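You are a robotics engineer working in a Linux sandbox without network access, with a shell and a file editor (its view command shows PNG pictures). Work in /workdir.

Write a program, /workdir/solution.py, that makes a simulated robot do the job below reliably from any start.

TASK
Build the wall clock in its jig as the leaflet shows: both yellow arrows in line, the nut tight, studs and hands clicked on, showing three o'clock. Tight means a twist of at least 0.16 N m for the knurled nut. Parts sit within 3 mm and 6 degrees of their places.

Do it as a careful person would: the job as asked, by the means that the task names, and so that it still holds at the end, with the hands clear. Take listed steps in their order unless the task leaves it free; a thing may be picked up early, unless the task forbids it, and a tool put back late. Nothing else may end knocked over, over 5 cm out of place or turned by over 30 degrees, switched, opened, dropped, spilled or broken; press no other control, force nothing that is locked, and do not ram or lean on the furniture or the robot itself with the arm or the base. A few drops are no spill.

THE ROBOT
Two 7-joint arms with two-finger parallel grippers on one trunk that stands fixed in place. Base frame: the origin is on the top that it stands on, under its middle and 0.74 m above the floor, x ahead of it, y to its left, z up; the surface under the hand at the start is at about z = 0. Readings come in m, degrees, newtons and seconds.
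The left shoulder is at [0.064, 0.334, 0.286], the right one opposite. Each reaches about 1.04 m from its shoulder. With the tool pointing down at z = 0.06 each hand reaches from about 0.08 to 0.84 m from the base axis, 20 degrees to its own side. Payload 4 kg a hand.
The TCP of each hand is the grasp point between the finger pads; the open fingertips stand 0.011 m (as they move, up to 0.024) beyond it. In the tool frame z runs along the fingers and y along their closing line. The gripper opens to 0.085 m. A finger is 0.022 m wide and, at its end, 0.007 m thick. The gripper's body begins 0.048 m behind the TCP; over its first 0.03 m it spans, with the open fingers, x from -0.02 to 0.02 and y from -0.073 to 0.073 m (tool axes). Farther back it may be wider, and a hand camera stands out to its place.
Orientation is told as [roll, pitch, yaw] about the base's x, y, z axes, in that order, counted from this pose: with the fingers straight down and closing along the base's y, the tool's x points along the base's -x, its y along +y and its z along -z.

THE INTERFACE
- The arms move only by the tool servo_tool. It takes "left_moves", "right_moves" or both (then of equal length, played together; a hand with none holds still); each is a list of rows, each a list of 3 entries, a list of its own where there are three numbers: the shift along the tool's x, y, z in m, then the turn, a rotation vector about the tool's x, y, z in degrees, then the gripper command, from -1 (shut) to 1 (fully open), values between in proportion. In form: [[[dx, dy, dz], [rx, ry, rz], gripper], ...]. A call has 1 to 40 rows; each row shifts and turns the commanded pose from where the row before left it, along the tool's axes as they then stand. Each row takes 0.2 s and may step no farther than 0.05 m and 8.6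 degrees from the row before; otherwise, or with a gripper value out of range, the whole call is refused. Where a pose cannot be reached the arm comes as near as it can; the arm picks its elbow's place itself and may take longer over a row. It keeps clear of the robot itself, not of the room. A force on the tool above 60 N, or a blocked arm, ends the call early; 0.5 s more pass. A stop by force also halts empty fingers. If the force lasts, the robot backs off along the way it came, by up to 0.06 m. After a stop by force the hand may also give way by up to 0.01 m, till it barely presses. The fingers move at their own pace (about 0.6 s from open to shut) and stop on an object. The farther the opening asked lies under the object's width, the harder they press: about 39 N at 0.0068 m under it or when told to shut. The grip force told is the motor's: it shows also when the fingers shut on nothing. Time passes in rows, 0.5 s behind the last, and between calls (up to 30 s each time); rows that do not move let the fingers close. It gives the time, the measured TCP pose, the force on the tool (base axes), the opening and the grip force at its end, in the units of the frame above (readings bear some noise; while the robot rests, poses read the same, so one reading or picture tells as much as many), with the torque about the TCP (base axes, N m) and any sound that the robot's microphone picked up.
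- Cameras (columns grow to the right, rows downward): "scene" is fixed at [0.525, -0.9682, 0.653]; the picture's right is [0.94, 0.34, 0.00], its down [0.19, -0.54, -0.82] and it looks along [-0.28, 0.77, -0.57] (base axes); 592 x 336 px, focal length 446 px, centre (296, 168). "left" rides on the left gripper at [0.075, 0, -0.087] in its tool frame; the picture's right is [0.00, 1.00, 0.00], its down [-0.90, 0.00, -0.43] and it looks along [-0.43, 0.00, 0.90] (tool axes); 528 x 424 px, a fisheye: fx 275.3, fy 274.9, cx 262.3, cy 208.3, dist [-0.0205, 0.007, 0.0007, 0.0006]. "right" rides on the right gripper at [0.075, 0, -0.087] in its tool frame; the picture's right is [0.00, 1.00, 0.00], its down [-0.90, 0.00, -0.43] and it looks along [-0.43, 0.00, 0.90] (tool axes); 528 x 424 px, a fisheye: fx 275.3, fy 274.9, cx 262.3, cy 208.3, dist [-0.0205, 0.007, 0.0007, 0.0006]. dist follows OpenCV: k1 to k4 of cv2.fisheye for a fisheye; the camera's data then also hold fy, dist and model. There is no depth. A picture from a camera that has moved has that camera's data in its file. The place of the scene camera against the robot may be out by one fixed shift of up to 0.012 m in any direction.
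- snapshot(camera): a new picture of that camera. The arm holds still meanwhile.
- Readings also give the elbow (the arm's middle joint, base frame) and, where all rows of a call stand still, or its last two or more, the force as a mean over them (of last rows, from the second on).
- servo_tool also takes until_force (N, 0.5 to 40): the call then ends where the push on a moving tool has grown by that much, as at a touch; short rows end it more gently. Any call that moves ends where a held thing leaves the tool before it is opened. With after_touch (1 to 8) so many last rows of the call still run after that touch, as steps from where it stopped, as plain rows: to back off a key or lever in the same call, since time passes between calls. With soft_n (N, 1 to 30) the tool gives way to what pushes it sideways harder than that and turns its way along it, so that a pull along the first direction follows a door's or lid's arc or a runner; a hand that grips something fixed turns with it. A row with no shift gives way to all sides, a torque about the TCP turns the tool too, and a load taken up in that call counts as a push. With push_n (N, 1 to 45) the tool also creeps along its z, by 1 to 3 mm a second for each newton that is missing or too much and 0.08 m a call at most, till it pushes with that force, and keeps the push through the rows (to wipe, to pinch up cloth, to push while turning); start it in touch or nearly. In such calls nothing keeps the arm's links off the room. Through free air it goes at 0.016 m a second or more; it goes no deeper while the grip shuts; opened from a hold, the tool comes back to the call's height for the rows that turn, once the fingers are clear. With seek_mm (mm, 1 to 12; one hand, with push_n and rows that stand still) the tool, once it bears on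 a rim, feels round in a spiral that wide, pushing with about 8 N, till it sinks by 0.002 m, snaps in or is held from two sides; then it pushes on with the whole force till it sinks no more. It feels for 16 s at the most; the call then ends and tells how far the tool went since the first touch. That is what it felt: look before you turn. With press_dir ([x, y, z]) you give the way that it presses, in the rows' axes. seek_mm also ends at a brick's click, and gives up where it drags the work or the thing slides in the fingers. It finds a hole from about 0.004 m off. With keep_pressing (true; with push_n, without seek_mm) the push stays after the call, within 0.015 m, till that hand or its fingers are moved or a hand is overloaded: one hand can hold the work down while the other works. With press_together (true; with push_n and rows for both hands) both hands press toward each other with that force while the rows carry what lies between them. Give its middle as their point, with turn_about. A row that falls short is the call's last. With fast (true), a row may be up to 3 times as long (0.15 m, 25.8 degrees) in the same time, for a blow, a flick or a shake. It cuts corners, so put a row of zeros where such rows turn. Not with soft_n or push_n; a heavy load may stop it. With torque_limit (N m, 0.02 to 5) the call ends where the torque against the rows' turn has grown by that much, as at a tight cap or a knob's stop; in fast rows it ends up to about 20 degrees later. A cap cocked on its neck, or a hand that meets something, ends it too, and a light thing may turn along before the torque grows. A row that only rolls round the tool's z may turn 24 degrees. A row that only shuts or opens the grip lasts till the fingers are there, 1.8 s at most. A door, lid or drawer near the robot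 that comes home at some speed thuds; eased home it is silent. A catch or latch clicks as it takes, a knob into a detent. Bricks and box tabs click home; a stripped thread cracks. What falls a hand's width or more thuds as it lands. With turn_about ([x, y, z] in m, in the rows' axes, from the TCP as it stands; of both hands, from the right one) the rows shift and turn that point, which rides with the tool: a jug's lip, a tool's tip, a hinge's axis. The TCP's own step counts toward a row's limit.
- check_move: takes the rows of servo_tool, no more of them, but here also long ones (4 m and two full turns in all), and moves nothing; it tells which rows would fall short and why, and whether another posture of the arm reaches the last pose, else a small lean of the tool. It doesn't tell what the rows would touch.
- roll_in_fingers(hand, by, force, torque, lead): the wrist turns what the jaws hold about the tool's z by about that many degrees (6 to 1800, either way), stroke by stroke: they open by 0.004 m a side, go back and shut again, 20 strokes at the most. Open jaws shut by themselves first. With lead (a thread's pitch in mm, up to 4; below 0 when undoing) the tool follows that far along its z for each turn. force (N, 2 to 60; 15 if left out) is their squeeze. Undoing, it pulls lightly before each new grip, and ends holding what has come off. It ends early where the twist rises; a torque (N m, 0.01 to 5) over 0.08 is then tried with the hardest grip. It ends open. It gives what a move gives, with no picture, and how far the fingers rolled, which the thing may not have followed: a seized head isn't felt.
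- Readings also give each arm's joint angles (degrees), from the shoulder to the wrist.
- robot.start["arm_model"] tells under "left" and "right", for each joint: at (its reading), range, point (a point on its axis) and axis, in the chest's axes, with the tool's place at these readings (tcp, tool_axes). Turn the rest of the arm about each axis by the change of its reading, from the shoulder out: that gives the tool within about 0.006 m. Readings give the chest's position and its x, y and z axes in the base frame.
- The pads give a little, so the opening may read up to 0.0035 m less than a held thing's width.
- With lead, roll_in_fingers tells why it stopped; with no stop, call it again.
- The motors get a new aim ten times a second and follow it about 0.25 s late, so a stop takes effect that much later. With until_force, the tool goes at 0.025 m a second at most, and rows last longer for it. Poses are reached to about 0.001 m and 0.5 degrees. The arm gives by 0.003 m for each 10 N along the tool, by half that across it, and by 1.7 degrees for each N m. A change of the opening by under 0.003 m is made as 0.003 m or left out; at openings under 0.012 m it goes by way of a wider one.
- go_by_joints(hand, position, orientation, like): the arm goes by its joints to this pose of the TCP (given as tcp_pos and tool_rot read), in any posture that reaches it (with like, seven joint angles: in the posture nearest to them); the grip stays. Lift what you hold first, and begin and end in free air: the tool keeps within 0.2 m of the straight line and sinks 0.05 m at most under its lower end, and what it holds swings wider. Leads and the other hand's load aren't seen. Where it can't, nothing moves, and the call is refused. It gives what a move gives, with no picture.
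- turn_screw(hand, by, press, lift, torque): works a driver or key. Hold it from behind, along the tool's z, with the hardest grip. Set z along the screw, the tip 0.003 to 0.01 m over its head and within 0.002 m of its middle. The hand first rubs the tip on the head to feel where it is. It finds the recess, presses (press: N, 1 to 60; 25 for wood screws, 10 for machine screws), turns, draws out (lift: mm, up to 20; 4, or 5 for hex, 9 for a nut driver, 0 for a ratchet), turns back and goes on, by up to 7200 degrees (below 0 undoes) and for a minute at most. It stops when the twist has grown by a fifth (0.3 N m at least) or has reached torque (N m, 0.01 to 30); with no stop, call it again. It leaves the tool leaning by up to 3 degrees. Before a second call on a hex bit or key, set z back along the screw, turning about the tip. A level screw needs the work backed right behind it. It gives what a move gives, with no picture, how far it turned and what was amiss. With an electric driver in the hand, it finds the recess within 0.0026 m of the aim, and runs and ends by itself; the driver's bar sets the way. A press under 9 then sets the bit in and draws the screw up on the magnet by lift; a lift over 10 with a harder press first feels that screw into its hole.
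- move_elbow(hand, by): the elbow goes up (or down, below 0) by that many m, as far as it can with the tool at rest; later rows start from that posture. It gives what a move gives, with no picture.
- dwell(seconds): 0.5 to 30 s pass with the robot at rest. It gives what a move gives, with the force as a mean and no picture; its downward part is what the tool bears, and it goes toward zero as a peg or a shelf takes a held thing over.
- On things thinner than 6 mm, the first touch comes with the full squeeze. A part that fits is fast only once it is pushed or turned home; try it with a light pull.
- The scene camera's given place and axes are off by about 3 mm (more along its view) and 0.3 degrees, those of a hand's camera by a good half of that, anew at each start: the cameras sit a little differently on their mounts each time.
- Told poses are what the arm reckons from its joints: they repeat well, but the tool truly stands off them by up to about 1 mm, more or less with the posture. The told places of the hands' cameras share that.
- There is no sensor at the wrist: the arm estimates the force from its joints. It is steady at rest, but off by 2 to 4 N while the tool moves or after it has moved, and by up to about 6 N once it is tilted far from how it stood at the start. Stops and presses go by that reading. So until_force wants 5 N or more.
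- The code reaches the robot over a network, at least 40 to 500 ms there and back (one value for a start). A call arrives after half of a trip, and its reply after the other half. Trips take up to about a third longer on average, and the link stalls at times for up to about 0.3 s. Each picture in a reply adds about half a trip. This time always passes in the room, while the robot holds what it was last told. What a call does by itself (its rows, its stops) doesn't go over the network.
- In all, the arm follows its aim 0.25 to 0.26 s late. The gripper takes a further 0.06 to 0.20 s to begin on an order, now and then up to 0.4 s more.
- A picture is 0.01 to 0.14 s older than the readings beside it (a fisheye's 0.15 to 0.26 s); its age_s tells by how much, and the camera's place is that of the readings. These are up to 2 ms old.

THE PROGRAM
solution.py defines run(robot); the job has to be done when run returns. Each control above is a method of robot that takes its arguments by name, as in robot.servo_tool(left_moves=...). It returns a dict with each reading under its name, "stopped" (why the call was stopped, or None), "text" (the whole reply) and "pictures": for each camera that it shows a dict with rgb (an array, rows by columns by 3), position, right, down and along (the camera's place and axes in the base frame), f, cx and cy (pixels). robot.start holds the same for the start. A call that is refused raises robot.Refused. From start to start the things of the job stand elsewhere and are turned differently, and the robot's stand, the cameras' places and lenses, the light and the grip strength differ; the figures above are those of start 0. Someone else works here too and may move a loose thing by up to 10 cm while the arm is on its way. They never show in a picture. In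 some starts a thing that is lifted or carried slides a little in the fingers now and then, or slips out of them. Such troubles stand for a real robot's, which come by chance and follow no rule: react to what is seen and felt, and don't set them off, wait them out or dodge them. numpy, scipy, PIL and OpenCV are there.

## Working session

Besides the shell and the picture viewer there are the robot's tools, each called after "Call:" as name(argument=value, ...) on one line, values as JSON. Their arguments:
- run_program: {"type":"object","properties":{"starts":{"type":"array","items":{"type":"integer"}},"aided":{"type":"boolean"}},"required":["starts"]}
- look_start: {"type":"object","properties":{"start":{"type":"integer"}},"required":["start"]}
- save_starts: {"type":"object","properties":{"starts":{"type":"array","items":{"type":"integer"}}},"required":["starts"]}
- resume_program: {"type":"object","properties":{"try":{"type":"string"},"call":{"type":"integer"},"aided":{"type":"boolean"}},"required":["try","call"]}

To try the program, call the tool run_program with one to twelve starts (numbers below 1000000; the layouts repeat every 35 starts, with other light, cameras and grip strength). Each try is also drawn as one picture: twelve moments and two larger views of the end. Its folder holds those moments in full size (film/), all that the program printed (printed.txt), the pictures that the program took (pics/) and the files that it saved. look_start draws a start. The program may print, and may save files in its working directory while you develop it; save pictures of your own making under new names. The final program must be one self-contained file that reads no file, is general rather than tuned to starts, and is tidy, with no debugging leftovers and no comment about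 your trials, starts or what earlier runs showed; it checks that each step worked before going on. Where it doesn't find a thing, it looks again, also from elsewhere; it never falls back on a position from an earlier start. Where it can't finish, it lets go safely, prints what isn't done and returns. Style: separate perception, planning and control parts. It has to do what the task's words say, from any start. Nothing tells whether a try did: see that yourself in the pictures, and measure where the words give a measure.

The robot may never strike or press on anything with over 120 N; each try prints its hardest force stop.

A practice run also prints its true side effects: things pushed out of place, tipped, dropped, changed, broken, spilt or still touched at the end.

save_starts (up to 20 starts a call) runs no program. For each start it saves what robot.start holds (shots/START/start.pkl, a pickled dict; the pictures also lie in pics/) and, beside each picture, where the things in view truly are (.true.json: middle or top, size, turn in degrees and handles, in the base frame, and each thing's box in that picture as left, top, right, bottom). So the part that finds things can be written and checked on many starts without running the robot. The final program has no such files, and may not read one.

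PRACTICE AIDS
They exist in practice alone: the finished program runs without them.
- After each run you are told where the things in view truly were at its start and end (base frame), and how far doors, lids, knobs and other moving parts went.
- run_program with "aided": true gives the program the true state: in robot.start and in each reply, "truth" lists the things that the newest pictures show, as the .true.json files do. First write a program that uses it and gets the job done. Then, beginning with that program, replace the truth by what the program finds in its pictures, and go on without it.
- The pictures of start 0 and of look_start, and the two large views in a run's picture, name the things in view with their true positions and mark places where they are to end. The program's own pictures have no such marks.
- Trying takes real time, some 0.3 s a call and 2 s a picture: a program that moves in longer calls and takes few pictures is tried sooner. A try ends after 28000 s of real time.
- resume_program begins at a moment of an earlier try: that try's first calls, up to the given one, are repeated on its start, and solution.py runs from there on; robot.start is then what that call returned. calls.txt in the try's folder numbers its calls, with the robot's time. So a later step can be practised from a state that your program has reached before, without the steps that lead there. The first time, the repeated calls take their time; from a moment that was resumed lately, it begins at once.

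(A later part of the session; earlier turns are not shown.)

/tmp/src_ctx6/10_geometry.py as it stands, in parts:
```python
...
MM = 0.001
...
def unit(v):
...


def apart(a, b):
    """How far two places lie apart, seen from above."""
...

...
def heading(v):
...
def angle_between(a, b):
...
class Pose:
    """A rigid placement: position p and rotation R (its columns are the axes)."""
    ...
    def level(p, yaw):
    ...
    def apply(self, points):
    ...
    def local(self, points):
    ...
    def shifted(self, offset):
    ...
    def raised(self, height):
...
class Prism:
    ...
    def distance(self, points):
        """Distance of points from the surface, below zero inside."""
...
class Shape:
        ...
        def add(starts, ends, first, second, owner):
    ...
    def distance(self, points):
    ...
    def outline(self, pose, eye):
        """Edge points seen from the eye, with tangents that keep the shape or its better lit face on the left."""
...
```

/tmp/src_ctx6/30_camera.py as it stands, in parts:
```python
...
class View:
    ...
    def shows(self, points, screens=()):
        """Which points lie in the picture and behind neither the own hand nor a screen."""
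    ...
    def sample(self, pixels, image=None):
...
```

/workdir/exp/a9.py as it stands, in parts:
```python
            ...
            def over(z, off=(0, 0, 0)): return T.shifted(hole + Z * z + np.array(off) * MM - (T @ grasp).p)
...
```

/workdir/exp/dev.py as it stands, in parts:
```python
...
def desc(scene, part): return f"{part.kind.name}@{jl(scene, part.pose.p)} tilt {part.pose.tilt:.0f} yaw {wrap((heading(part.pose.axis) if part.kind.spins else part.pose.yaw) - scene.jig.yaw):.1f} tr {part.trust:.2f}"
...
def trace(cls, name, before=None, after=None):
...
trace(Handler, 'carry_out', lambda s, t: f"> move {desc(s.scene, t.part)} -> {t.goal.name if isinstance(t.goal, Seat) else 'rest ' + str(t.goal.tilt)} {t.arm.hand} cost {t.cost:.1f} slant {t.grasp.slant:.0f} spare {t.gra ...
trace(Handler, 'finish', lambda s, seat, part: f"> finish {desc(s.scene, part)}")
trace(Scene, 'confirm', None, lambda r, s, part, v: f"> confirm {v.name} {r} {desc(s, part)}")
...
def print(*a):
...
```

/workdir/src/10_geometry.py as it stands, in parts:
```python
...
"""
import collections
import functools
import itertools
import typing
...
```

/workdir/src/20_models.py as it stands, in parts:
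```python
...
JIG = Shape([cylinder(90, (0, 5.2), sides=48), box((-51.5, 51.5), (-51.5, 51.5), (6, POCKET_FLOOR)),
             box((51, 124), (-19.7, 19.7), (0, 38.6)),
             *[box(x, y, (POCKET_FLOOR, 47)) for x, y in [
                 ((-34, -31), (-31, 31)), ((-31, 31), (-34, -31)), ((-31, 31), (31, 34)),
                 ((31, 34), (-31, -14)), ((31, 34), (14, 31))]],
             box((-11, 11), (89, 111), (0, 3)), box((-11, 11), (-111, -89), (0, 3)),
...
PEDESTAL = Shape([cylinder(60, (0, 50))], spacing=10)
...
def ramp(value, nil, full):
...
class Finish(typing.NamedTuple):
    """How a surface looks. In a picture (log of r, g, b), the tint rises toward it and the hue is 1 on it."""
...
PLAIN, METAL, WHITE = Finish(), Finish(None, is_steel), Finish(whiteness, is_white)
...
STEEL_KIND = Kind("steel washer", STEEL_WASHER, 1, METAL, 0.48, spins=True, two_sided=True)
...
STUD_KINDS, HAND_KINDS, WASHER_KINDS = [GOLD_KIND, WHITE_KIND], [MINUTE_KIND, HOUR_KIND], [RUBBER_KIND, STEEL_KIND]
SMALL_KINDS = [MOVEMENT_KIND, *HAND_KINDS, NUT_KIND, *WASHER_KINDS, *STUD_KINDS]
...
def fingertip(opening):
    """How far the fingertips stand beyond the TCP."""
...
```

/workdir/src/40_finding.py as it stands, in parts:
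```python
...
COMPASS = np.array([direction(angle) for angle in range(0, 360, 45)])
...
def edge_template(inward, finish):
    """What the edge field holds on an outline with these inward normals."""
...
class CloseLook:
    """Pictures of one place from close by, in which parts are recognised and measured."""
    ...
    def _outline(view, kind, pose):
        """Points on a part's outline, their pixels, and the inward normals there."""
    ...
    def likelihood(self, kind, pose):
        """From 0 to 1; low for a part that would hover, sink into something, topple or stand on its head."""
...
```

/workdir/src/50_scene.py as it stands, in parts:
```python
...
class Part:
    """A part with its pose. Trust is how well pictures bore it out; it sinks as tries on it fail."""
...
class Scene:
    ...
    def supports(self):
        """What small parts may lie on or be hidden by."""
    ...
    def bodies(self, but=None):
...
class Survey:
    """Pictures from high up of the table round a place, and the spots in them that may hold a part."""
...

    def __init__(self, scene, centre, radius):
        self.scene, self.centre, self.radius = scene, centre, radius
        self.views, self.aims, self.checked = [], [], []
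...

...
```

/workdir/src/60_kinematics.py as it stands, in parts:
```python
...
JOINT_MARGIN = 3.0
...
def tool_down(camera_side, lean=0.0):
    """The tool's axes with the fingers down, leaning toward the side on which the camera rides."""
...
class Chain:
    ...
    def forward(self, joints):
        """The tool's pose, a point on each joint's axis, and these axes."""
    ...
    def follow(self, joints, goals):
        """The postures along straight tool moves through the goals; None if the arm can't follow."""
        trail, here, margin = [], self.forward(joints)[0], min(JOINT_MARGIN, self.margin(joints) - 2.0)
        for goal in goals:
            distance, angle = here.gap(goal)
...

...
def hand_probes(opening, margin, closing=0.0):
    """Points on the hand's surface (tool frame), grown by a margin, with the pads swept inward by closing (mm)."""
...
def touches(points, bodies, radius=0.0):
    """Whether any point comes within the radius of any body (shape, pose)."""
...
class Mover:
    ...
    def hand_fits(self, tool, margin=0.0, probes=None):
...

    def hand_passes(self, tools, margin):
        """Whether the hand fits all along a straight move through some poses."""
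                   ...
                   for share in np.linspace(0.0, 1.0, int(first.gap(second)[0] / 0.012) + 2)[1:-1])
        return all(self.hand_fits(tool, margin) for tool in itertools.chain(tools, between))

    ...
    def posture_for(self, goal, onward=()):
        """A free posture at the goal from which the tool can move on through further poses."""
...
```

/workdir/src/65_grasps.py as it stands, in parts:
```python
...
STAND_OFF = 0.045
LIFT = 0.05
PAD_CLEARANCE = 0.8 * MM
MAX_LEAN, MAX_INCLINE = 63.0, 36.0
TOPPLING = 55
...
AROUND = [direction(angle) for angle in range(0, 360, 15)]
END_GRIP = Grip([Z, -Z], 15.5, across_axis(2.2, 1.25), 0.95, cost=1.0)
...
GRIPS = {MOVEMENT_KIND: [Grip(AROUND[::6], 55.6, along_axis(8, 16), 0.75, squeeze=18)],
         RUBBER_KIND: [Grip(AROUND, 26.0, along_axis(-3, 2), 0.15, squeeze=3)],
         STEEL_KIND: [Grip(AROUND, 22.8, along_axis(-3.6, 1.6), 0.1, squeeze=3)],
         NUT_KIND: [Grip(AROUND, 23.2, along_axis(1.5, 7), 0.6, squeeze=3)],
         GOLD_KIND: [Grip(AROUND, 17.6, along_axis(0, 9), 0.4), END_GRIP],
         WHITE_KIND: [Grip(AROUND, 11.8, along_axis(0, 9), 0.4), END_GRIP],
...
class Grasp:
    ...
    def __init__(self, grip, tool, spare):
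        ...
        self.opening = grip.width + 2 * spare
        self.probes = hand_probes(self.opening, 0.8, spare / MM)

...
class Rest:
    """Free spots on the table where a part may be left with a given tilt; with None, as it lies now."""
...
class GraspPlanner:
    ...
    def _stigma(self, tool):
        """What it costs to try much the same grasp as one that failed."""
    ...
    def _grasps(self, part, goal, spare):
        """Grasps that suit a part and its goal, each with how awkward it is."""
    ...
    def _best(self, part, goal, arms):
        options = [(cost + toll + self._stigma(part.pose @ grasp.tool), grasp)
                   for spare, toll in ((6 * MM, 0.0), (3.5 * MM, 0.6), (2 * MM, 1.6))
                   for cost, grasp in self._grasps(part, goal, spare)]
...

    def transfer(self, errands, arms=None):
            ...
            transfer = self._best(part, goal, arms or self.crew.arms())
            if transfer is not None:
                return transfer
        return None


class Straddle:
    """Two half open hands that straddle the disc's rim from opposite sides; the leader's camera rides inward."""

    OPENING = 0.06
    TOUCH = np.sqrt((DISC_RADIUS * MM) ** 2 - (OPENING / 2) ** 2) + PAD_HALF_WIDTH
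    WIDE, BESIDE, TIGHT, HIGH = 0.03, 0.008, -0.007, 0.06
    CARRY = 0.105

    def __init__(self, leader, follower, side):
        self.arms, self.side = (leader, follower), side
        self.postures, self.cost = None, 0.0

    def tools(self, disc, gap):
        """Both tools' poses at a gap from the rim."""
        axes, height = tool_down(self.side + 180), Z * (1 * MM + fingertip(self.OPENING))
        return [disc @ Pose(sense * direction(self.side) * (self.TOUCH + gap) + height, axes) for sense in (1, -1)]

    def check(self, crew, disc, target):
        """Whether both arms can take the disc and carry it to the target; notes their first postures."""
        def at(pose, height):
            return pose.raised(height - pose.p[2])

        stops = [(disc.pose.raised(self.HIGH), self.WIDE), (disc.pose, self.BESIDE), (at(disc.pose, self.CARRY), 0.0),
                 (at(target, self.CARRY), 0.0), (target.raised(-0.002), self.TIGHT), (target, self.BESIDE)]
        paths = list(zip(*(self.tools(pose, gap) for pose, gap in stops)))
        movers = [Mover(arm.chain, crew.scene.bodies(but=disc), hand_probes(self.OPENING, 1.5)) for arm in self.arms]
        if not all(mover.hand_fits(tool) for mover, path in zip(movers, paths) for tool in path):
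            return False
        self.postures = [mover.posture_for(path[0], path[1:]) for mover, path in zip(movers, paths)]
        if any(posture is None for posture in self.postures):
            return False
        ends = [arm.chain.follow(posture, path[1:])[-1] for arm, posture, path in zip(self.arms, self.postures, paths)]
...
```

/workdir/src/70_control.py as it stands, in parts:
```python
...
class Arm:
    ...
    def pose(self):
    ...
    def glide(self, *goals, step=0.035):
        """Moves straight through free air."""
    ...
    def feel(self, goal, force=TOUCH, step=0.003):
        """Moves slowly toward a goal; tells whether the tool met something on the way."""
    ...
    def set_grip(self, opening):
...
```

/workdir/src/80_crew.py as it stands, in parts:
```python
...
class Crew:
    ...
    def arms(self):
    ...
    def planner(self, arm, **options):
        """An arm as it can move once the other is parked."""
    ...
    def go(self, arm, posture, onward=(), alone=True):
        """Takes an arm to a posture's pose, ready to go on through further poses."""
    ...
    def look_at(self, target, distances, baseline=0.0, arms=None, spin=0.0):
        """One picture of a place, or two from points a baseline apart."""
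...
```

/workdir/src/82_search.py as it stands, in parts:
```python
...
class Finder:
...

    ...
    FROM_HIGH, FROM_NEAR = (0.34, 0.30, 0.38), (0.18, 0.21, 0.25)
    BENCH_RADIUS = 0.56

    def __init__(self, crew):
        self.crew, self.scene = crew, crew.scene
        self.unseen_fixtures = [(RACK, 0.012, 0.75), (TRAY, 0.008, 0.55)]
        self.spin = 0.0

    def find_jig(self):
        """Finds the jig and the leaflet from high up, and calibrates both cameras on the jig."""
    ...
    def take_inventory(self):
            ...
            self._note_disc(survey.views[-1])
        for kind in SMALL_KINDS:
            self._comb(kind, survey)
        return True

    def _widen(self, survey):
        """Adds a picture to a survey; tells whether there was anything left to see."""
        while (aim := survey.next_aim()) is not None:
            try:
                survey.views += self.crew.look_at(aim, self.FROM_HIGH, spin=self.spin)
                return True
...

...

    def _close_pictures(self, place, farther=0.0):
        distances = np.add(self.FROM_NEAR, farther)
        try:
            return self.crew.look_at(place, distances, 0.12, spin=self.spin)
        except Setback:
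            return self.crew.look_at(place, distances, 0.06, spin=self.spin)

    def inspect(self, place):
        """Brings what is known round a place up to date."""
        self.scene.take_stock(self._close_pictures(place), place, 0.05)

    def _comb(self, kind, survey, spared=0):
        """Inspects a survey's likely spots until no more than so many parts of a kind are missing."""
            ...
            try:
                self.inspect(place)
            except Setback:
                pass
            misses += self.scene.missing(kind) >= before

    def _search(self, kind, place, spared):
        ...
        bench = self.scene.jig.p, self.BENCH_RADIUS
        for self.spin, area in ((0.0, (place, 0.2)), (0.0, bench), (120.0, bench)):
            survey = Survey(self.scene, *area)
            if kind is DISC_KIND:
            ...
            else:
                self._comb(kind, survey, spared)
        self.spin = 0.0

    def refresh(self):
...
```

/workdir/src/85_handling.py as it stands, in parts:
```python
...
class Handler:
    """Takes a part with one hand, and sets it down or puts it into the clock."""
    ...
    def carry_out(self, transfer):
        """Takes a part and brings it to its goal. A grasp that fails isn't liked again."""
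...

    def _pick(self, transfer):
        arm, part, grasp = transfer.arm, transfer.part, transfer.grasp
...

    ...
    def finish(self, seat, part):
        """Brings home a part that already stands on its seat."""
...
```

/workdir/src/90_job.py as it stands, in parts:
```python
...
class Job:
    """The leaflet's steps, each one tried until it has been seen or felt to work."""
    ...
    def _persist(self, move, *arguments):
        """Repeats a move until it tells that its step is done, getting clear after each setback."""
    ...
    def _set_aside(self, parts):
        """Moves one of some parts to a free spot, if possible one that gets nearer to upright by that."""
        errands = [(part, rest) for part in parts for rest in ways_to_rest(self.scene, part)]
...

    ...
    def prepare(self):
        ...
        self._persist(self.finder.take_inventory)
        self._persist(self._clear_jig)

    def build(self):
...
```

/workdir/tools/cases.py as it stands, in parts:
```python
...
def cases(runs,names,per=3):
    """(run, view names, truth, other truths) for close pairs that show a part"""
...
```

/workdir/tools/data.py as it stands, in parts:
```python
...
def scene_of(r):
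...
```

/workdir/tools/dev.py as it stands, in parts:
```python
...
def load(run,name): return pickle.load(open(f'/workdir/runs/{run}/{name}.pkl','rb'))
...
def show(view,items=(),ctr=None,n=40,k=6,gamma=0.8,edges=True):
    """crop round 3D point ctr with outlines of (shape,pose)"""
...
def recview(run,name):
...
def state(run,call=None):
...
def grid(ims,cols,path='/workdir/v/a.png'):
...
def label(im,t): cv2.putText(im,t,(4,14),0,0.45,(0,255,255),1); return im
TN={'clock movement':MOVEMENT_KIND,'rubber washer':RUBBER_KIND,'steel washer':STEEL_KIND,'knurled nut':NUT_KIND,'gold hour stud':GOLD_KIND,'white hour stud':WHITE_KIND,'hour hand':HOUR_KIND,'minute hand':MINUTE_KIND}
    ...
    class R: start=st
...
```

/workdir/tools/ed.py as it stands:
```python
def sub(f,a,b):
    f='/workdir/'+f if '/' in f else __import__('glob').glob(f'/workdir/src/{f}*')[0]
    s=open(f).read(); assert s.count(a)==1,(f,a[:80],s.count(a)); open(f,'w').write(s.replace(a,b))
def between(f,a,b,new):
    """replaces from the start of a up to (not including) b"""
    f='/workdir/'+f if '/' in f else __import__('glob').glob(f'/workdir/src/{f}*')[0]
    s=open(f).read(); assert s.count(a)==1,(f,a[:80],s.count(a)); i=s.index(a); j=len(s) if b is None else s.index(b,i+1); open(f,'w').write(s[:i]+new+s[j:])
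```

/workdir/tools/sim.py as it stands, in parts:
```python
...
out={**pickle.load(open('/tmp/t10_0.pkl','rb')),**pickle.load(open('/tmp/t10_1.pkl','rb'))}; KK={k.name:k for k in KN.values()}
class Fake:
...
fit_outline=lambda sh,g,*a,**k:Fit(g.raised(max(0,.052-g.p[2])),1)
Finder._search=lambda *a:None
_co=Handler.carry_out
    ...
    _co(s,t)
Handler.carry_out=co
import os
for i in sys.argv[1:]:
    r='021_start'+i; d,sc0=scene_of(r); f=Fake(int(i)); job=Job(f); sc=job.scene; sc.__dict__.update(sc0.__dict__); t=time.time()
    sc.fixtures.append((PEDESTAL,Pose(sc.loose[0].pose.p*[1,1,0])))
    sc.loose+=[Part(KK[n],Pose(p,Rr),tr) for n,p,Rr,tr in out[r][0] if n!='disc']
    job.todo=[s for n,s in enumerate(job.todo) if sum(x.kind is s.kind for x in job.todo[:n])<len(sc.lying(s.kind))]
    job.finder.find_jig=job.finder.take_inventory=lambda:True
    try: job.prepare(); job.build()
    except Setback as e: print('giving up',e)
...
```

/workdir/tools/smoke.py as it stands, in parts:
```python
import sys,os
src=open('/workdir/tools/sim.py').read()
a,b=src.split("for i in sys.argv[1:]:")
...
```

```bash
cd /workdir; cat > /tmp/e5.py <<'EOF'
exec(open('/workdir/tools/ed.py').read())
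sub('65','''            if transfer is not None:
                return transfer
        return None

''','''            if transfer is not None:
                return transfer
        return None

    def _ways_out(self, part, target):
        """The level directions in which a part can slide, those that lead to more room first."""
        points = part.pose.apply(part.kind.shape.points) + Z * 1.5 * MM
        others = self.scene.bodies(but=part)[1:]

        def inside(probes):
            return np.min([shape.distance(pose.local(probes)) for shape, pose in others], 0) < -0.7 * MM

        points = points[~inside(points)]
        free = [way for way in AROUND if not any(inside(points + way * SHOVE * share).any() for share in (0.25, 0.6, 1))]
        around = target + np.vstack([np.array(AROUND) * far + Z * up for far in (0.012, 0.024) for up in (0.003, 0.02)])
        return sorted(free, key=lambda way: inside(around + way * SHOVE).sum())

    def stroke(self, part):
        """A way for shut fingers to push a part into more room: the arm, a posture and the tool's poses; or None."""
        target, probes = part.pose.apply(GRIPS[part.kind][0].centre), hand_probes(0.0, 1.2)
        movers = [(arm, self.crew.planner(arm, but=part)) for arm in self.crew.arms()]
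        for way in self._ways_out(part, target):
            for lean, depth, aside, spin in itertools.product((0, 20, -20), (4, 1.5), (0, 6, -6), (0, 90, 180, 270)):
                axes = tool_down(heading(way) + spin, lean)
                tool = Pose(target + np.cross(Z, way) * aside * MM - axes[:, 2] * fingertip(0.0), axes)
                tool = tool.raised(target[2] - depth * MM - tool.apply(probes)[:, 2].min())
                while touches(tool.apply(probes), [part.body], 1.5 * MM):
                    tool = tool.shifted(-way * 2 * MM)
                path = [tool.raised(STAND_OFF), tool, tool.shifted(way * (SHOVE + 3 * MM))]
                for arm, mover in movers if not self._stigma(tool) else ():
                    posture = mover.posture_for(path[0], path[1:]) if mover.hand_passes(path, 0.0, probes) else None
                    if posture is not None:
                        return arm, posture, path
        return None

''')
sub('65','''LIFT = 0.05
''','''LIFT = 0.05
SHOVE = 0.018
''')
sub('60','''    def hand_passes(self, tools, margin):''','''    def hand_passes(self, tools, margin, probes=None):''')
sub('60','''self.hand_fits(tool, margin) for tool in itertools.chain''','''self.hand_fits(tool, margin, probes) for tool in itertools.chain''')
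sub('85','''    def _pick(self, transfer):''','''    def shove(self, part):
        """Pushes a part that no hand can take a little way aside; tells whether there was a way to do so."""
        stroke = self.planner.stroke(part)
        if stroke is None:
            return False
        arm, posture, (_, behind, end) = stroke
        self.planner.failed.append(behind)
        arm.set_grip(0.0)
        self.crew.go(arm, posture, [behind, end])
        part.measured = False
        if not arm.feel(behind):
            arm.feel(end, step=2 * MM)
        arm.glide(arm.aim.shifted(unit(behind.p - end.p) * 2 * MM).raised(STAND_OFF))
        return True

    def _pick(self, transfer):''')
sub('90','''        if transfer is not None:
            self.handler.carry_out(transfer)
        return transfer is not None
''','''        if transfer is None:
            return any(map(self.handler.shove, parts))
        self.handler.carry_out(transfer)
        return True
''')
sub('90','''"""Moves one of some parts to a free spot, if possible one that gets nearer to upright by that."""''','''"""Moves one of some parts to a freer spot, if possible one that gets nearer to upright by that."""''')
sub('90','''        self._persist(self._clear_jig)
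''','''        with contextlib.suppress(Setback):
            self._persist(self._clear_jig)
''')
sub('10','import collections\n','import collections\nimport contextlib\n')
sub('82','''        for kind in SMALL_KINDS:
            self._comb(kind, survey)
        return True
''','''        for kind in SMALL_KINDS:
            self._comb(kind, survey)
        for nook in self.JIG_NOOKS:
            if any(map(self.scene.missing, SMALL_KINDS)):
                with contextlib.suppress(Setback):
                    self.inspect(self.scene.jig.apply(np.r_[nook, 12] * MM))
        return True
''')
sub('82','''    BENCH_RADIUS = 0.56
''','''    BENCH_RADIUS = 0.56
    JIG_NOOKS = [(75, 32), (20, 62), (-35, 62), (-62, 0), (-35, -62), (20, -62), (75, -32)]
''')
sub('82','''            try:
                self.inspect(place)
            except Setback:
                pass
''','''            with contextlib.suppress(Setback):
                self.inspect(place)
''')
sub('82','''        self.spin = 0.0

    def find_jig''','''        self.inspected = []

    def find_jig''')
between('82','''    def _close_pictures(self''','''    def inspect(''','''    def _close_pictures(self, place, farther=0.0):
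        """Two pictures of a place, from another side if it has been looked at over and over."""
        visits = sum(apart(place, other) < 0.02 for other in self.inspected)
        self.inspected.append(place)
        distances, spin = np.add(self.FROM_NEAR, farther), 100.0 * max(0, visits - 1)
        try:
            return self.crew.look_at(place, distances, 0.12, spin=spin)
        except Setback:
            return self.crew.look_at(place, distances, 0.06, spin=spin)

''')
sub('82','''self.FROM_HIGH, spin=self.spin)''','''self.FROM_HIGH, spin=survey.spin)''')
sub('82','''        for self.spin, area in ((0.0, (place, 0.2)), (0.0, bench), (120.0, bench)):
            survey = Survey(self.scene, *area)''','''        for area in ((place, 0.2), bench, (*bench, 120.0)):
            survey = Survey(self.scene, *area)''')
sub('82','''                self._comb(kind, survey, spared)
        self.spin = 0.0
''','''                self._comb(kind, survey, spared)
''')
sub('50','''    def __init__(self, scene, centre, radius):
        self.scene, self.centre, self.radius = scene, centre, radius''','''    def __init__(self, scene, centre, radius, spin=0.0):
        self.scene, self.centre, self.radius, self.spin = scene, centre, radius, spin''')
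sub('exp/dev.py','''trace(Handler, 'finish',''','''trace(Handler, 'shove', lambda s, part: f"> shove {desc(s.scene, part)}", lambda r, s, part: f"> shoved {r}")
trace(Handler, 'finish',''')
sub('tools/sim.py','''Handler.carry_out=co
''','''Handler.carry_out=co
_sh=Handler.shove
def sh(s,part):
    t=time.time(); st=s.planner.stroke(part); print('  shove',part.kind.name,np.round(s.scene.jig.local(part.middle)*1000),'tilt %.0f'%part.pose.tilt,st and np.round(s.scene.jig.R.T@(st[2][2].p-st[2][1].p)*1000),'%.1fs'%(time.time()-t))
    r=_sh(s,part)
    if r: part.pose=part.pose.shifted(unit(st[2][2].p-st[2][1].p)*SHOVE) if part.kind.spins else Pose.level(part.pose.p+unit(st[2][2].p-st[2][1].p)*SHOVE,part.pose.yaw)
    return r
Handler.shove=sh
''')
EOF
python3 /tmp/e5.py; ls /tmp/t10_0.pkl && OMP_NUM_THREADS=1 timeout 550 python3 tools/sim.py 21 15 20 2>&1 | tail -30; cat /tmp/cands?.log
```

```text
/tmp/t10_0.pkl
Setback: the knurled nut isn't felt down on its seat.
Setback: the knurled nut isn't felt down on its seat.
Setback: the knurled nut isn't felt down on its seat.
Setback: the knurled nut isn't felt down on its seat.
Setback: the knurled nut isn't felt down on its seat.
Setback: the knurled nut isn't felt down on its seat.
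Setback: the knurled nut isn't felt down on its seat.
Setback: the knurled nut isn't felt down on its seat.
Setback: the knurled nut isn't felt down on its seat.
Setback: the knurled nut isn't felt down on its seat.
giving up too many tries
15 todo ['knurled nut', 'stud at 12', 'stud at 3', 'stud at 6', 'stud at 1', 'stud at 2', 'stud at 4', 'stud at 5', 'stud at 7', 'stud at 8', 'stud at 10', 'hour hand', 'minute hand'] sim 1242 s, calls 421, cpu 14
Setback: the knurled nut isn't felt down on its seat.
Setback: the knurled nut isn't felt down on its seat.
Setback: the knurled nut isn't felt down on its seat.
Setback: the knurled nut isn't felt down on its seat.
Setback: the knurled nut isn't felt down on its seat.
Setback: the knurled nut isn't felt down on its seat.
Setback: the knurled nut isn't felt down on its seat.
Setback: the knurled nut isn't felt down on its seat.
Setback: the knurled nut isn't felt down on its seat.
Setback: the knurled nut isn't felt down on its seat.
Setback: the knurled nut isn't felt down on its seat.
Setback: the knurled nut isn't felt down on its seat.
Setback: the knurled nut isn't felt down on its seat.
Setback: the knurled nut isn't felt down on its seat.
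Setback: the knurled nut isn't felt down on its seat.
Setback: the knurled nut isn't felt down on its seat.
giving up too many tries
20 todo ['knurled nut', 'stud at 12', 'stud at 3', 'stud at 6', 'stud at 1', 'stud at 2', 'stud at 4', 'stud at 5', 'stud at 7', 'stud at 8', 'stud at 10', 'hour hand', 'minute hand'] sim 1233 s, calls 416, cpu 15
289
289
```

```bash
cd /workdir; sed -i 's/^Finder._search=lambda \*a:None/Finder._search=lambda *a:None; Handler._press=lambda s,arm,seat,part:s._build_in(part,seat.pose)/' tools/sim.py; OMP_NUM_THREADS=1 timeout 550 python3 tools/sim.py 21 15 20 2>&1 | uniq -c | cut -c1-200| tail -30; sleep 100; cat /tmp/cands?.log
```

```text
      1   shove white stud [-7. 61. 11.] tilt 87 [-21.   0.  -0.] 11.9s
      1   shove white stud [-25.  61.  11.] tilt 87 None 6.7s
      1   shove white stud [-25.  61.  11.] tilt 87 None 2.7s
      1 Setback: no hand gets at the white stud.
     15 Setback: no arm gets there.
      1 giving up too many tries
      1 21 todo ['stud at 8', 'hour hand', 'minute hand'] sim 1240 s, calls 615, cpu 195
      1   shove minute hand [  -1. -188.   20.] tilt 39 [ 15. -15.  -0.] 0.3s
      1   shove minute hand [  10. -201.   11.] tilt 0 [-0. 21.  0.] 0.4s
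      1   shove minute hand [  10. -183.   11.] tilt 0 [-0. 21.  0.] 0.4s
      1   shove minute hand [  10. -165.   11.] tilt 0 [-0. 21.  0.] 0.4s
      1   shove minute hand [  10. -147.   11.] tilt 0 [-0. 21.  0.] 0.4s
      1 15 todo [] sim 1268 s, calls 598, cpu 69
     15 Setback: the right arm didn't get through: out of reach.
      1 giving up too many tries
      1 Setback: the right arm didn't get through: out of reach.
      1 20 todo ['stud at 8', 'stud at 10', 'hour hand', 'minute hand'] sim 1124 s, calls 526, cpu 57
289
done
289
done
```

```bash
cd /workdir; cat > /tmp/e6.py <<'EOF'
exec(open('/workdir/tools/ed.py').read())
sub('60','''        trail, here, margin = [], self.forward(joints)[0], min(JOINT_MARGIN, self.margin(joints) - 2.0)
''','''        trail, here = [], self.forward(joints)[0]
        margin = JOINT_MARGIN if self.margin(joints) >= JOINT_MARGIN else self.margin(joints) - 2.0
''')
EOF
python3 /tmp/e6.py; cat > /tmp/s.py <<'EOF'
import sys
src=open('/workdir/tools/sim.py').read(); exec(src.split("for i in sys.argv[1:]:")[0])
r='021_start21'; d,sc0=scene_of(r); f=Fake(21); job=Job(f); sc=job.scene; sc.__dict__.update(sc0.__dict__)
sc.fixtures.append((PEDESTAL,Pose(sc.loose[0].pose.p*[1,1,0])))
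sc.loose+=[Part(KK[n],Pose(p,Rr),tr) for n,p,Rr,tr in out[r][0] if n!='disc']
part=min(sc.loose,key=lambda p:apart(p.middle,sc.jig.apply([-.007,.061,0])))
print(sc.jig.local(part.pose.p)*1000,sc.jig.R.T@part.pose.axis,[ (p.kind.name,np.round(sc.jig.local(p.middle)*1000)) for p in sc.loose if apart(p.middle,part.middle)<0.1])
for sp in (0.0035,0.002): why(job.crew,part,Rest(sc,part,None),sp)
pl=job.planner; m=job.crew.planner(job.crew.left,but=part)
for c,g in pl._grasps(part,Rest(sc,part,None),0.002):
    if g.grip is END_GRIP:
        T=part.pose@g.tool; P=T.apply(g.probes); dd=JIG.distance(sc.jig.local(P)); print('lean %.0f'%angle_between(T.axis,-Z),np.round(sc.jig.local(T.apply([0,0,.024]))*1000,1),'worst %.1f'%(dd.min()*1000),np.round(sc.jig.local(P[dd.argmin()])*1000),np.round(g.probes[dd.argmin()]*1000))
EOF
python3 /tmp/s.py | cut -c1-250 | head -40
```

```text
[-6.25188113 60.76019575 11.11507325] [-0.99691611  0.06010247  0.05045745] [('gold stud', array([-72., 137.,   8.])), ('white stud', array([-7., 61., 11.]))]
76 grasps
right [("hand {'JIG'}", 47), ("hand {'JIG', 'DISC'}", 14), ("hand {'JIG', 5}", 6), ("hand {'JIG', 'DISC', 'PEDESTAL'}", 4), ("hand {'JIG', 'DISC', 5}", 1), ("hand {'JIG', 5, 'TABLE'}", 1), ("hand {'JIG', 'LEAFLET_STAND', 'DISC', 'TABLE'}", 1), ("hand
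left [("hand {'JIG'}", 45), ("hand {'JIG', 'DISC'}", 11), ("hand {'JIG', 5, 31}", 6), ("hand {'JIG', 'DISC', 'PEDESTAL'}", 4), ("hand {'JIG', 'DISC', 31}", 3), ("hand {'JIG', 31}", 2), ("hand {'JIG', 'DISC', 5, 31}", 1), ("hand {'JIG', 5, 'TABLE', 31
80 grasps
right [("hand {'JIG'}", 49), ("hand {'JIG', 'DISC'}", 16), ("hand {'JIG', 5}", 6), ("hand {'JIG', 'DISC', 'PEDESTAL'}", 4), ("hand {'JIG', 'DISC', 5}", 1), ("hand {'JIG', 'LEAFLET_STAND', 'DISC', 'TABLE'}", 1), ("hand {'JIG', 5, 'TABLE'}", 1), ("hand
left [("hand {'JIG'}", 47), ("hand {'JIG', 'DISC'}", 13), ("hand {'JIG', 5, 31}", 6), ("hand {'JIG', 'DISC', 'PEDESTAL'}", 4), ("hand {'JIG', 'DISC', 31}", 3), ("hand {'JIG', 31}", 2), ("hand {'JIG', 'DISC', 5, 31}", 1), ("hand {'JIG', 'LEAFLET_STAND
lean 3 [-7.6 60.8  8.7] worst -3.6 [11. 48. 34.] [ 12. -18.  -2.]
lean 3 [-8.  53.9  8.7] worst -10.6 [11. 41. 28.] [ 12. -18.   4.]
lean 3 [-7.2 67.8  8.7] worst -0.5 [38. 65. 52.] [  0. -43. -21.]
lean 12 [-7.8 57.9  9.3] worst -5.6 [10. 46. 14.] [ 12. -18.  21.]
lean 12 [-8.  53.5 10.2] worst -9.5 [10. 42. 17.] [ 12. -18.  18.]
lean 12 [-7.4 63.8  9.3] worst -5.9 [11. 45. 34.] [ 12. -18.  -5.]
lean 12 [-7.1 68.2 10.2] worst -2.1 [11. 49. 38.] [ 12. -18.  -8.]
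lean 28 [-7.9 53.5 12.3] worst -9.5 [10. 42. 17.] [ 12. -18.  24.]
lean 28 [-7.  68.1 12.3] worst -8.4 [11. 43. 31.] [ 12. -18.  -5.]
lean 45 [-7.7 53.8 14.7] worst -7.1 [10. 44. 22.] [ 12. -18.  24.]
lean 45 [-6.9 67.8 14.7] worst -13.9 [20. 30. 26.] [ 17. -29. -11.]
lean 60 [-7.6 55.  16.4] worst -3.6 [11. 48. 26.] [ 12. -18.  24.]
lean 60 [-6.9 66.7 16.4] worst -17.0 [-27.  34.  23.] [12. 18. -8.]
lean 3 [-7.6 60.8  8.7] worst -3.6 [11. 48. 34.] [-12.  18.  -2.]
lean 3 [-7.2 67.8  8.7] worst -0.5 [38. 65. 52.] [  0.  43. -21.]
lean 3 [-8.  53.9  8.7] worst -10.6 [11. 41. 28.] [-12.  18.   4.]
lean 12 [-7.4 63.8  9.3] worst -5.9 [11. 45. 34.] [-12.  18.  -5.]
lean 12 [-7.1 68.2 10.2] worst -2.1 [11. 49. 38.] [-12.  18.  -8.]
lean 12 [-7.8 57.9  9.3] worst -5.6 [10. 46. 14.] [-12.  18.  21.]
lean 12 [-8.  53.5 10.2] worst -9.5 [10. 42. 17.] [-12.  18.  18.]
lean 28 [-7.  68.1 12.3] worst -8.4 [11. 43. 31.] [-12.  18.  -5.]
lean 28 [-7.9 53.5 12.3] worst -9.5 [10. 42. 17.] [-12.  18.  24.]
lean 45 [-6.9 67.8 14.7] worst -13.9 [20. 30. 26.] [-17.  29. -11.]
lean 45 [-7.7 53.8 14.7] worst -7.1 [10. 44. 22.] [-12.  18.  24.]
lean 60 [-6.9 66.7 16.4] worst -17.0 [-27.  34.  23.] [-12. -18.  -8.]
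lean 60 [-7.6 55.  16.4] worst -3.6 [11. 48. 26.] [-12.  18.  24.]
```

```bash
cd /workdir; cat > /tmp/e7.py <<'EOF'
exec(open('/workdir/tools/ed.py').read())
sub('65','''        self.probes = hand_probes(self.opening, 0.8, spare / MM)''','''        self.probes = hand_probes(self.opening, 0.8 if spare > 1.9 * MM else 0.0, spare / MM)''')
sub('65','''((6 * MM, 0.0), (3.5 * MM, 0.6), (2 * MM, 1.6))''','''((6 * MM, 0.0), (3.5 * MM, 0.6), (2 * MM, 1.6), (1.5 * MM, 4.0))''')
EOF
python3 /tmp/e7.py; cat > tools/cset.py <<'EOF'
"""labelled candidates: C = list of dicts (r, ns, kind, pose, label); label 1 true, 0 false, 2 wrong pose, 3 on another part"""
exec(open('/workdir/tools/cases.py').read())
KN={k.name:k for k in SMALL_KINDS}
raw=pickle.load(open('/tmp/cands0.pkl','rb'))+pickle.load(open('/tmp/cands1.pkl','rb'))
if os.path.exists('/tmp/cset.pkl'): C=pickle.load(open('/tmp/cset.pkl','rb'))
else:
    C=[]; extra=collections.defaultdict(list)
    for r,ns,pl,fits in raw:
        T=load(r,ns[0])['truth'] or []; T=T.get('things',T) if isinstance(T,dict) else T; T=[t for t in T if t['name'] in TN]; eye=load(r,ns[0])['cam'][0]
        for n,p,R,s,ps in fits:
            k=KN[n]; P=Pose(p,R); m=P.apply(k.middle); lab=0; tt=None
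            for t in T:
                c=np.array(t['centre']); k2=TN[t['name']]; d=np.linalg.norm(np.cross(m-c,unit(c-eye)))
                if k2 is k and d<max(0.008,0.4*k.radius):
                    dt=abs(P.tilt-t['tilt']); dt=min(dt,abs(180-P.tilt-t['tilt'])) if k.two_sided else dt
                    lab=1 if dt<10 and np.linalg.norm(m-c)<0.004 else 2; tt=t['tilt']; break
                if d<k2.radius+0.3*k.radius: lab=3
            C.append(dict(r=r,ns=ns,kind=n,p=p,R=R,s=s,ps=ps,lab=lab,tt=tt))
    pickle.dump(C,open('/tmp/cset.pkl','wb'))
for c in C: c['pose']=Pose(c['p'],c['R']); c['k']=KN[c['kind']]
def sheet(cs,cols=12,txt=lambda c:'%.2f'%c['s']):
    ims=[]
    for c in cs:
        N=22 if c['k'].spins else 66
        ims.append(label(np.vstack([cv2.resize(show(recview(c['r'],n),[],c['pose'].apply(c['k'].middle),N,2),(100,100)) for n in c['ns']]),f"{c['i']} {txt(c)}"))
    grid(ims,cols)
for i,c in enumerate(C): c['i']=i
EOF
cat > /tmp/a.py <<'EOF'
exec(open('/workdir/tools/cset.py').read())
for k in KN:
    print(k,KN[k].least_score)
    for lab in (1,2,0,3):
        s=np.sort([c['s'] for c in C if c['kind']==k and c['lab']==lab])
        if len(s): print('   ',lab,len(s),np.round(s[:8] if lab==1 else s[::-1][:12],2), 'noplan %d'%sum(c['ps']==0 for c in C if c['kind']==k and c['lab']==lab))
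cs=sorted([c for c in C if c['kind']=='white stud' and c['lab']==0],key=lambda c:-c['s']); sheet(cs[:84],14)
EOF
python3 /tmp/a.py
```

```text
movement 0.38
minute hand 0.5
    1 27 [0.56 0.67 0.69 0.7  0.7  0.71 0.72 0.73] noplan 0
    2 1 [0.5] noplan 0
    0 18 [0.41 0.38 0.36 0.36 0.35 0.34 0.32 0.32 0.31 0.31 0.3  0.3 ] noplan 0
    3 7 [0.43 0.37 0.36 0.36 0.35 0.31 0.3 ] noplan 0
hour hand 0.48
    1 27 [0.66 0.68 0.69 0.71 0.71 0.73 0.74 0.76] noplan 0
    0 30 [0.4  0.4  0.38 0.37 0.36 0.35 0.35 0.34 0.34 0.33 0.32 0.32] noplan 0
    3 32 [0.56 0.56 0.55 0.54 0.53 0.53 0.53 0.53 0.53 0.52 0.51 0.51] noplan 0
knurled nut 0.33
    1 15 [0.56 0.57 0.57 0.59 0.59 0.59 0.62 0.63] noplan 0
    0 5 [0.3  0.2  0.19 0.19 0.17] noplan 0
    3 26 [0.28 0.26 0.24 0.24 0.23 0.23 0.21 0.2  0.19 0.19 0.19 0.19] noplan 0
rubber washer 0.42
    1 20 [0.63 0.64 0.64 0.64 0.64 0.65 0.66 0.66] noplan 1
steel washer 0.48
    1 30 [0.7  0.73 0.73 0.73 0.73 0.73 0.73 0.73] noplan 0
    0 84 [0.41 0.4  0.39 0.39 0.39 0.38 0.38 0.37 0.36 0.36 0.36 0.36] noplan 0
    3 120 [0.44 0.43 0.4  0.39 0.38 0.38 0.38 0.38 0.38 0.37 0.37 0.37] noplan 0
gold stud 0.38
    1 56 [0.32 0.37 0.46 0.49 0.5  0.52 0.56 0.56] noplan 0
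    2 1 [0.46] noplan 0
    0 15 [0.74 0.73 0.73 0.73 0.72 0.71 0.66 0.64 0.55 0.53 0.52 0.5 ] noplan 0
    3 16 [0.47 0.43 0.42 0.42 0.4  0.39 0.38 0.38 0.37 0.35 0.35 0.33] noplan 0
white stud 0.36
    1 109 [0.25 0.29 0.29 0.36 0.37 0.38 0.4  0.41] noplan 2
    2 22 [0.62 0.61 0.52 0.51 0.51 0.42 0.42 0.42 0.42 0.41 0.41 0.41] noplan 4
    0 435 [0.68 0.63 0.63 0.62 0.62 0.62 0.6  0.6  0.59 0.59 0.59 0.59] noplan 0
    3 206 [0.68 0.67 0.67 0.64 0.64 0.63 0.62 0.62 0.61 0.61 0.61 0.6 ] noplan 0
```

View /workdir/v/a.png

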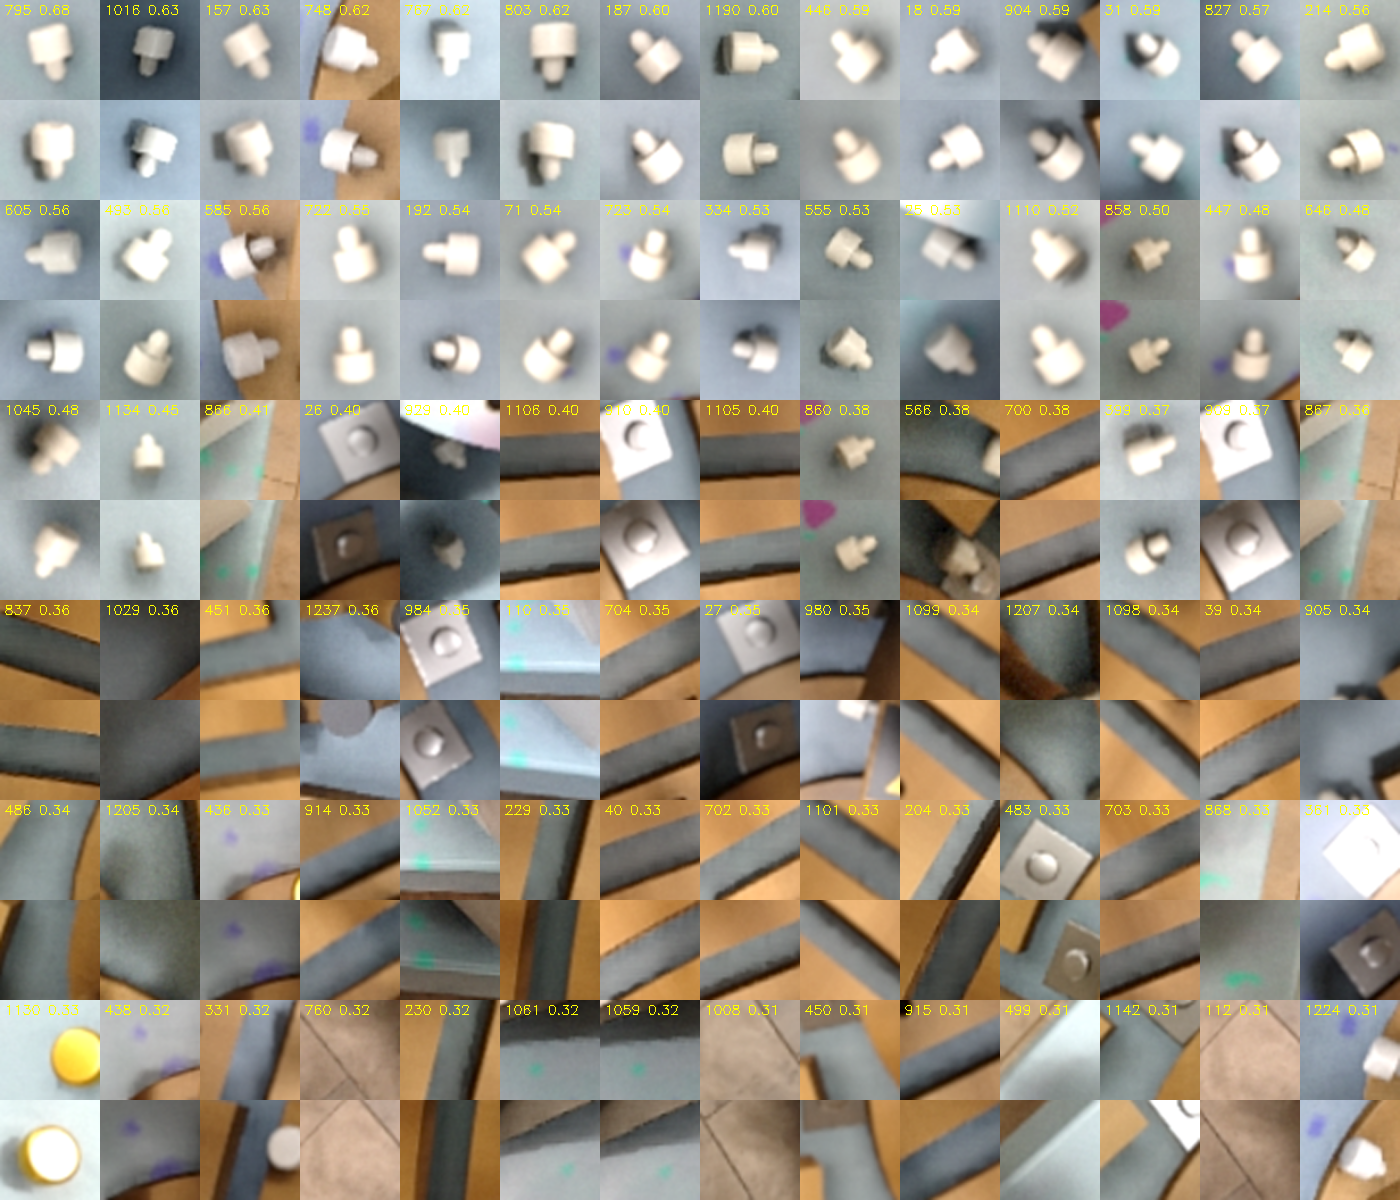

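```bash
cd /workdir; cat >> tools/cset.py <<'EOF'
for c in C:
    if c['lab']==0 and (c['kind']=='white stud' and (c['s']>0.44 or c['i'] in (929,399)) or c['kind']=='gold stud' and c['s']>0.45): c['lab']=1
    if c['i'] in (860,566,1224): c['lab']=3
@functools.lru_cache(maxsize=4)
def look_of(r,ns):
    sc=state(r,int(ns[0][1:])); return CloseLook([recview(r,n) for n in ns],sc.supports())
EOF
cat > /tmp/f.py <<'EOF'
exec(open('/workdir/tools/cset.py').read())
out=[]
for c in C:
    if c['k'] not in STUD_KINDS+[STEEL_KIND]: continue
    look=look_of(c['r'],tuple(c['ns'])); k=c['k']; per=[]
    for v in look.views:
        pts,tan=k.shape.outline(c['pose'],v.camera.p); P,pix,inw=look._outline(v,k,c['pose'])
        sh=v.shows(P+unit(v.camera.p-P)*2*MM,look.supports); pix,inw=pix[sh],inw[sh]
        if not len(pix): continue
        prof=np.log(v.sample(pix[:,None]+np.array([-3.5,-2,-1,1,2,3.5])[:,None]*inw[:,None])+0.05)
        per.append(dict(prof=prof,inw=inw,pix=pix,a=(v.sample(pix,look.field(v,k.finish,0.6))*edge_template(inw,k.finish)).sum(1),b=(v.sample(pix,look.field(v,Finish(None,k.finish.hue),0.6))*edge_template(inw,PLAIN)).sum(1)))
    out.append((c['i'],per,look.likelihood(k,c['pose'])))
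pickle.dump(out,open('/tmp/feat.pkl','wb'))
EOF
python3 /tmp/f.py; cat > /tmp/g.py <<'EOF'
exec(open('/workdir/tools/cset.py').read())
F=pickle.load(open('/tmp/feat.pkl','rb'))
def sect(val,inw):
    f=np.maximum(0,inw@COMPASS[:,:2].T)**2; return val@f/(f.sum(0)+1)
def feats(c,per,lik):
    inw=np.vstack([p['inw'] for p in per]); pr=np.vstack([p['prof'] for p in per]); d=pr[:,4]-pr[:,1]
    shade=d.mean(1); hue=np.linalg.norm(d-shade[:,None],axis=1); mag=np.hypot(shade,3*hue); b=np.concatenate([p['b'] for p in per])
    white=pr[:,4].min(1)-pr[:,1].min(1)
    w3=lambda x:np.sort(sect(x,inw))[:3].mean()
    return dict(s=c['s'],lik=lik,b=b.mean(),bw=w3(b),mag=ramp(mag,0,.3).mean(),magw=w3(ramp(mag,0,.3)),white=ramp(white,-.1,.2).mean(),whitew=w3(np.clip(white/.2,-1,1)),shade=np.clip(shade/.2,-1,1).mean(),shadew=w3(np.clip(shade/.2,-1,1)),
      warm=np.mean(pr[:,4,0]-pr[:,4,2]),red=np.clip(d[:,0]/.2,-1,1).mean(),redw=w3(np.clip(d[:,0]/.2,-1,1)),huew=w3(ramp(hue,0,.1)))
if __name__=='__main__':
  for kind in ('white stud','gold stud','steel washer'):
    R=[(C[i],feats(C[i],per,lik)) for i,per,lik in F if C[i]['kind']==kind and per and C[i]['lab'] in (0,1)]
    y=np.array([c['lab'] for c,_ in R]); names=list(R[0][1]); Xf=np.array([[f[n] for n in names] for _,f in R]); print(kind,y.sum(),(1-y).sum())
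    for j,n in enumerate(names):
        a,b=Xf[y==1,j],Xf[y==0,j]; print('  %-7s auc %.4f'%(n,(a[:,None]>b).mean()),'true',np.round(np.percentile(a,[0,3,10,50]),2),'false',np.round(np.percentile(b,[50,90,97,100]),2))
EOF
python3 /tmp/g.py
```

```text
white stud 141 400
  s       auc 0.9944 true [0.25 0.37 0.43 0.56] false [0.23 0.32 0.35 0.41]
  lik     auc 0.9063 true [0.45 0.63 0.72 0.92] false [0.45 0.88 0.97 1.  ]
  b       auc 0.9988 true [0.31 0.33 0.38 0.46] false [0.14 0.25 0.31 0.36]
  bw      auc 0.9990 true [0.16 0.2  0.26 0.36] false [-0.01  0.09  0.15  0.27]
  mag     auc 0.9998 true [0.87 0.92 0.95 0.98] false [0.41 0.68 0.75 0.93]
  magw    auc 0.9998 true [0.72 0.84 0.88 0.95] false [0.23 0.49 0.56 0.84]
  white   auc 0.9954 true [0.74 0.79 0.82 0.91] false [0.59 0.72 0.8  0.87]
  whitew  auc 0.9863 true [0.25 0.36 0.51 0.76] false [0.2  0.36 0.47 0.66]
  shade   auc 0.9964 true [0.54 0.62 0.71 0.88] false [0.33 0.5  0.58 0.84]
  shadew  auc 0.9946 true [0.23 0.36 0.52 0.79] false [0.15 0.29 0.37 0.67]
  warm    auc 0.6982 true [0.   0.02 0.06 0.14] false [-0.    0.37  0.44  1.03]
  red     auc 0.9986 true [0.63 0.67 0.76 0.92] false [0.28 0.45 0.59 0.8 ]
  redw    auc 0.9990 true [0.35 0.46 0.57 0.86] false [0.13 0.26 0.35 0.55]
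  huew    auc 0.9971 true [0.47 0.61 0.69 0.8 ] false [0.13 0.36 0.47 0.81]
gold stud 70 1
  s       auc 1.0000 true [0.32 0.46 0.5  0.67] false [0.17 0.17 0.17 0.17]
  lik     auc 0.9857 true [0.45 0.68 0.8  0.99] false [0.54 0.54 0.54 0.54]
  b       auc 1.0000 true [0.4  0.49 0.55 0.7 ] false [0.2 0.2 0.2 0.2]
  bw      auc 1.0000 true [0.26 0.4  0.45 0.63] false [0.14 0.14 0.14 0.14]
  mag     auc 1.0000 true [0.97 0.99 1.   1.  ] false [0.37 0.37 0.37 0.37]
  magw    auc 1.0000 true [0.93 0.96 0.97 0.97] false [0.32 0.32 0.32 0.32]
  white   auc 0.3571 true [0.   0.01 0.05 0.11] false [0.13 0.13 0.13 0.13]
  whitew  auc 0.0286 true [-0.98 -0.98 -0.97 -0.94] false [-0.39 -0.39 -0.39 -0.39]
  shade   auc 0.7429 true [-0.7  -0.53 -0.36 -0.09] false [-0.25 -0.25 -0.25 -0.25]
  shadew  auc 0.3857 true [-0.95 -0.92 -0.79 -0.36] false [-0.29 -0.29 -0.29 -0.29]
  warm    auc 0.4571 true [0.79 0.86 0.99 1.21] false [1.23 1.23 1.23 1.23]
  red     auc 1.0000 true [0.3  0.48 0.67 0.85] false [-0.17 -0.17 -0.17 -0.17]
  redw    auc 0.9857 true [-0.25  0.21  0.53  0.73] false [-0.2 -0.2 -0.2 -0.2]
  huew    auc 1.0000 true [0.9  0.92 0.94 0.97] false [0.27 0.27 0.27 0.27]
steel washer 30 84
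  s       auc 1.0000 true [0.7  0.72 0.73 0.75] false [0.28 0.36 0.39 0.41]
  lik     auc 0.8036 true [0.71 0.72 0.77 0.83] false [0.45 0.9  0.99 1.  ]
  b       auc 1.0000 true [0.72 0.74 0.75 0.77] false [0.35 0.45 0.48 0.5 ]
  bw      auc 1.0000 true [0.68 0.7  0.71 0.73] false [0.21 0.33 0.36 0.38]
  mag     auc 1.0000 true [1. 1. 1. 1.] false [0.64 0.89 0.92 0.93]
  magw    auc 1.0000 true [0.97 0.97 0.97 0.97] false [0.47 0.79 0.81 0.86]
  white   auc 1.0000 true [1. 1. 1. 1.] false [0.34 0.49 0.75 0.82]
  whitew  auc 1.0000 true [0.97 0.97 0.97 0.97] false [-0.45 -0.04  0.34  0.54]
  shade   auc 1.0000 true [0.84 0.87 0.97 1.  ] false [-0.12  0.14  0.56  0.71]
  shadew  auc 1.0000 true [0.68 0.73 0.9  0.97] false [-0.42 -0.04  0.32  0.53]
  warm    auc 0.6722 true [-0.03 -0.02  0.08  0.13] false [0.05 0.46 0.54 0.86]
  red     auc 0.9976 true [0.57 0.6  0.79 0.98] false [-0.13  0.17  0.57  0.74]
  redw    auc 0.9976 true [0.3  0.36 0.58 0.93] false [-0.36 -0.03  0.28  0.54]
  huew    auc 1.0000 true [0.97 0.97 0.97 0.97] false [0.28 0.57 0.67 0.75]
```

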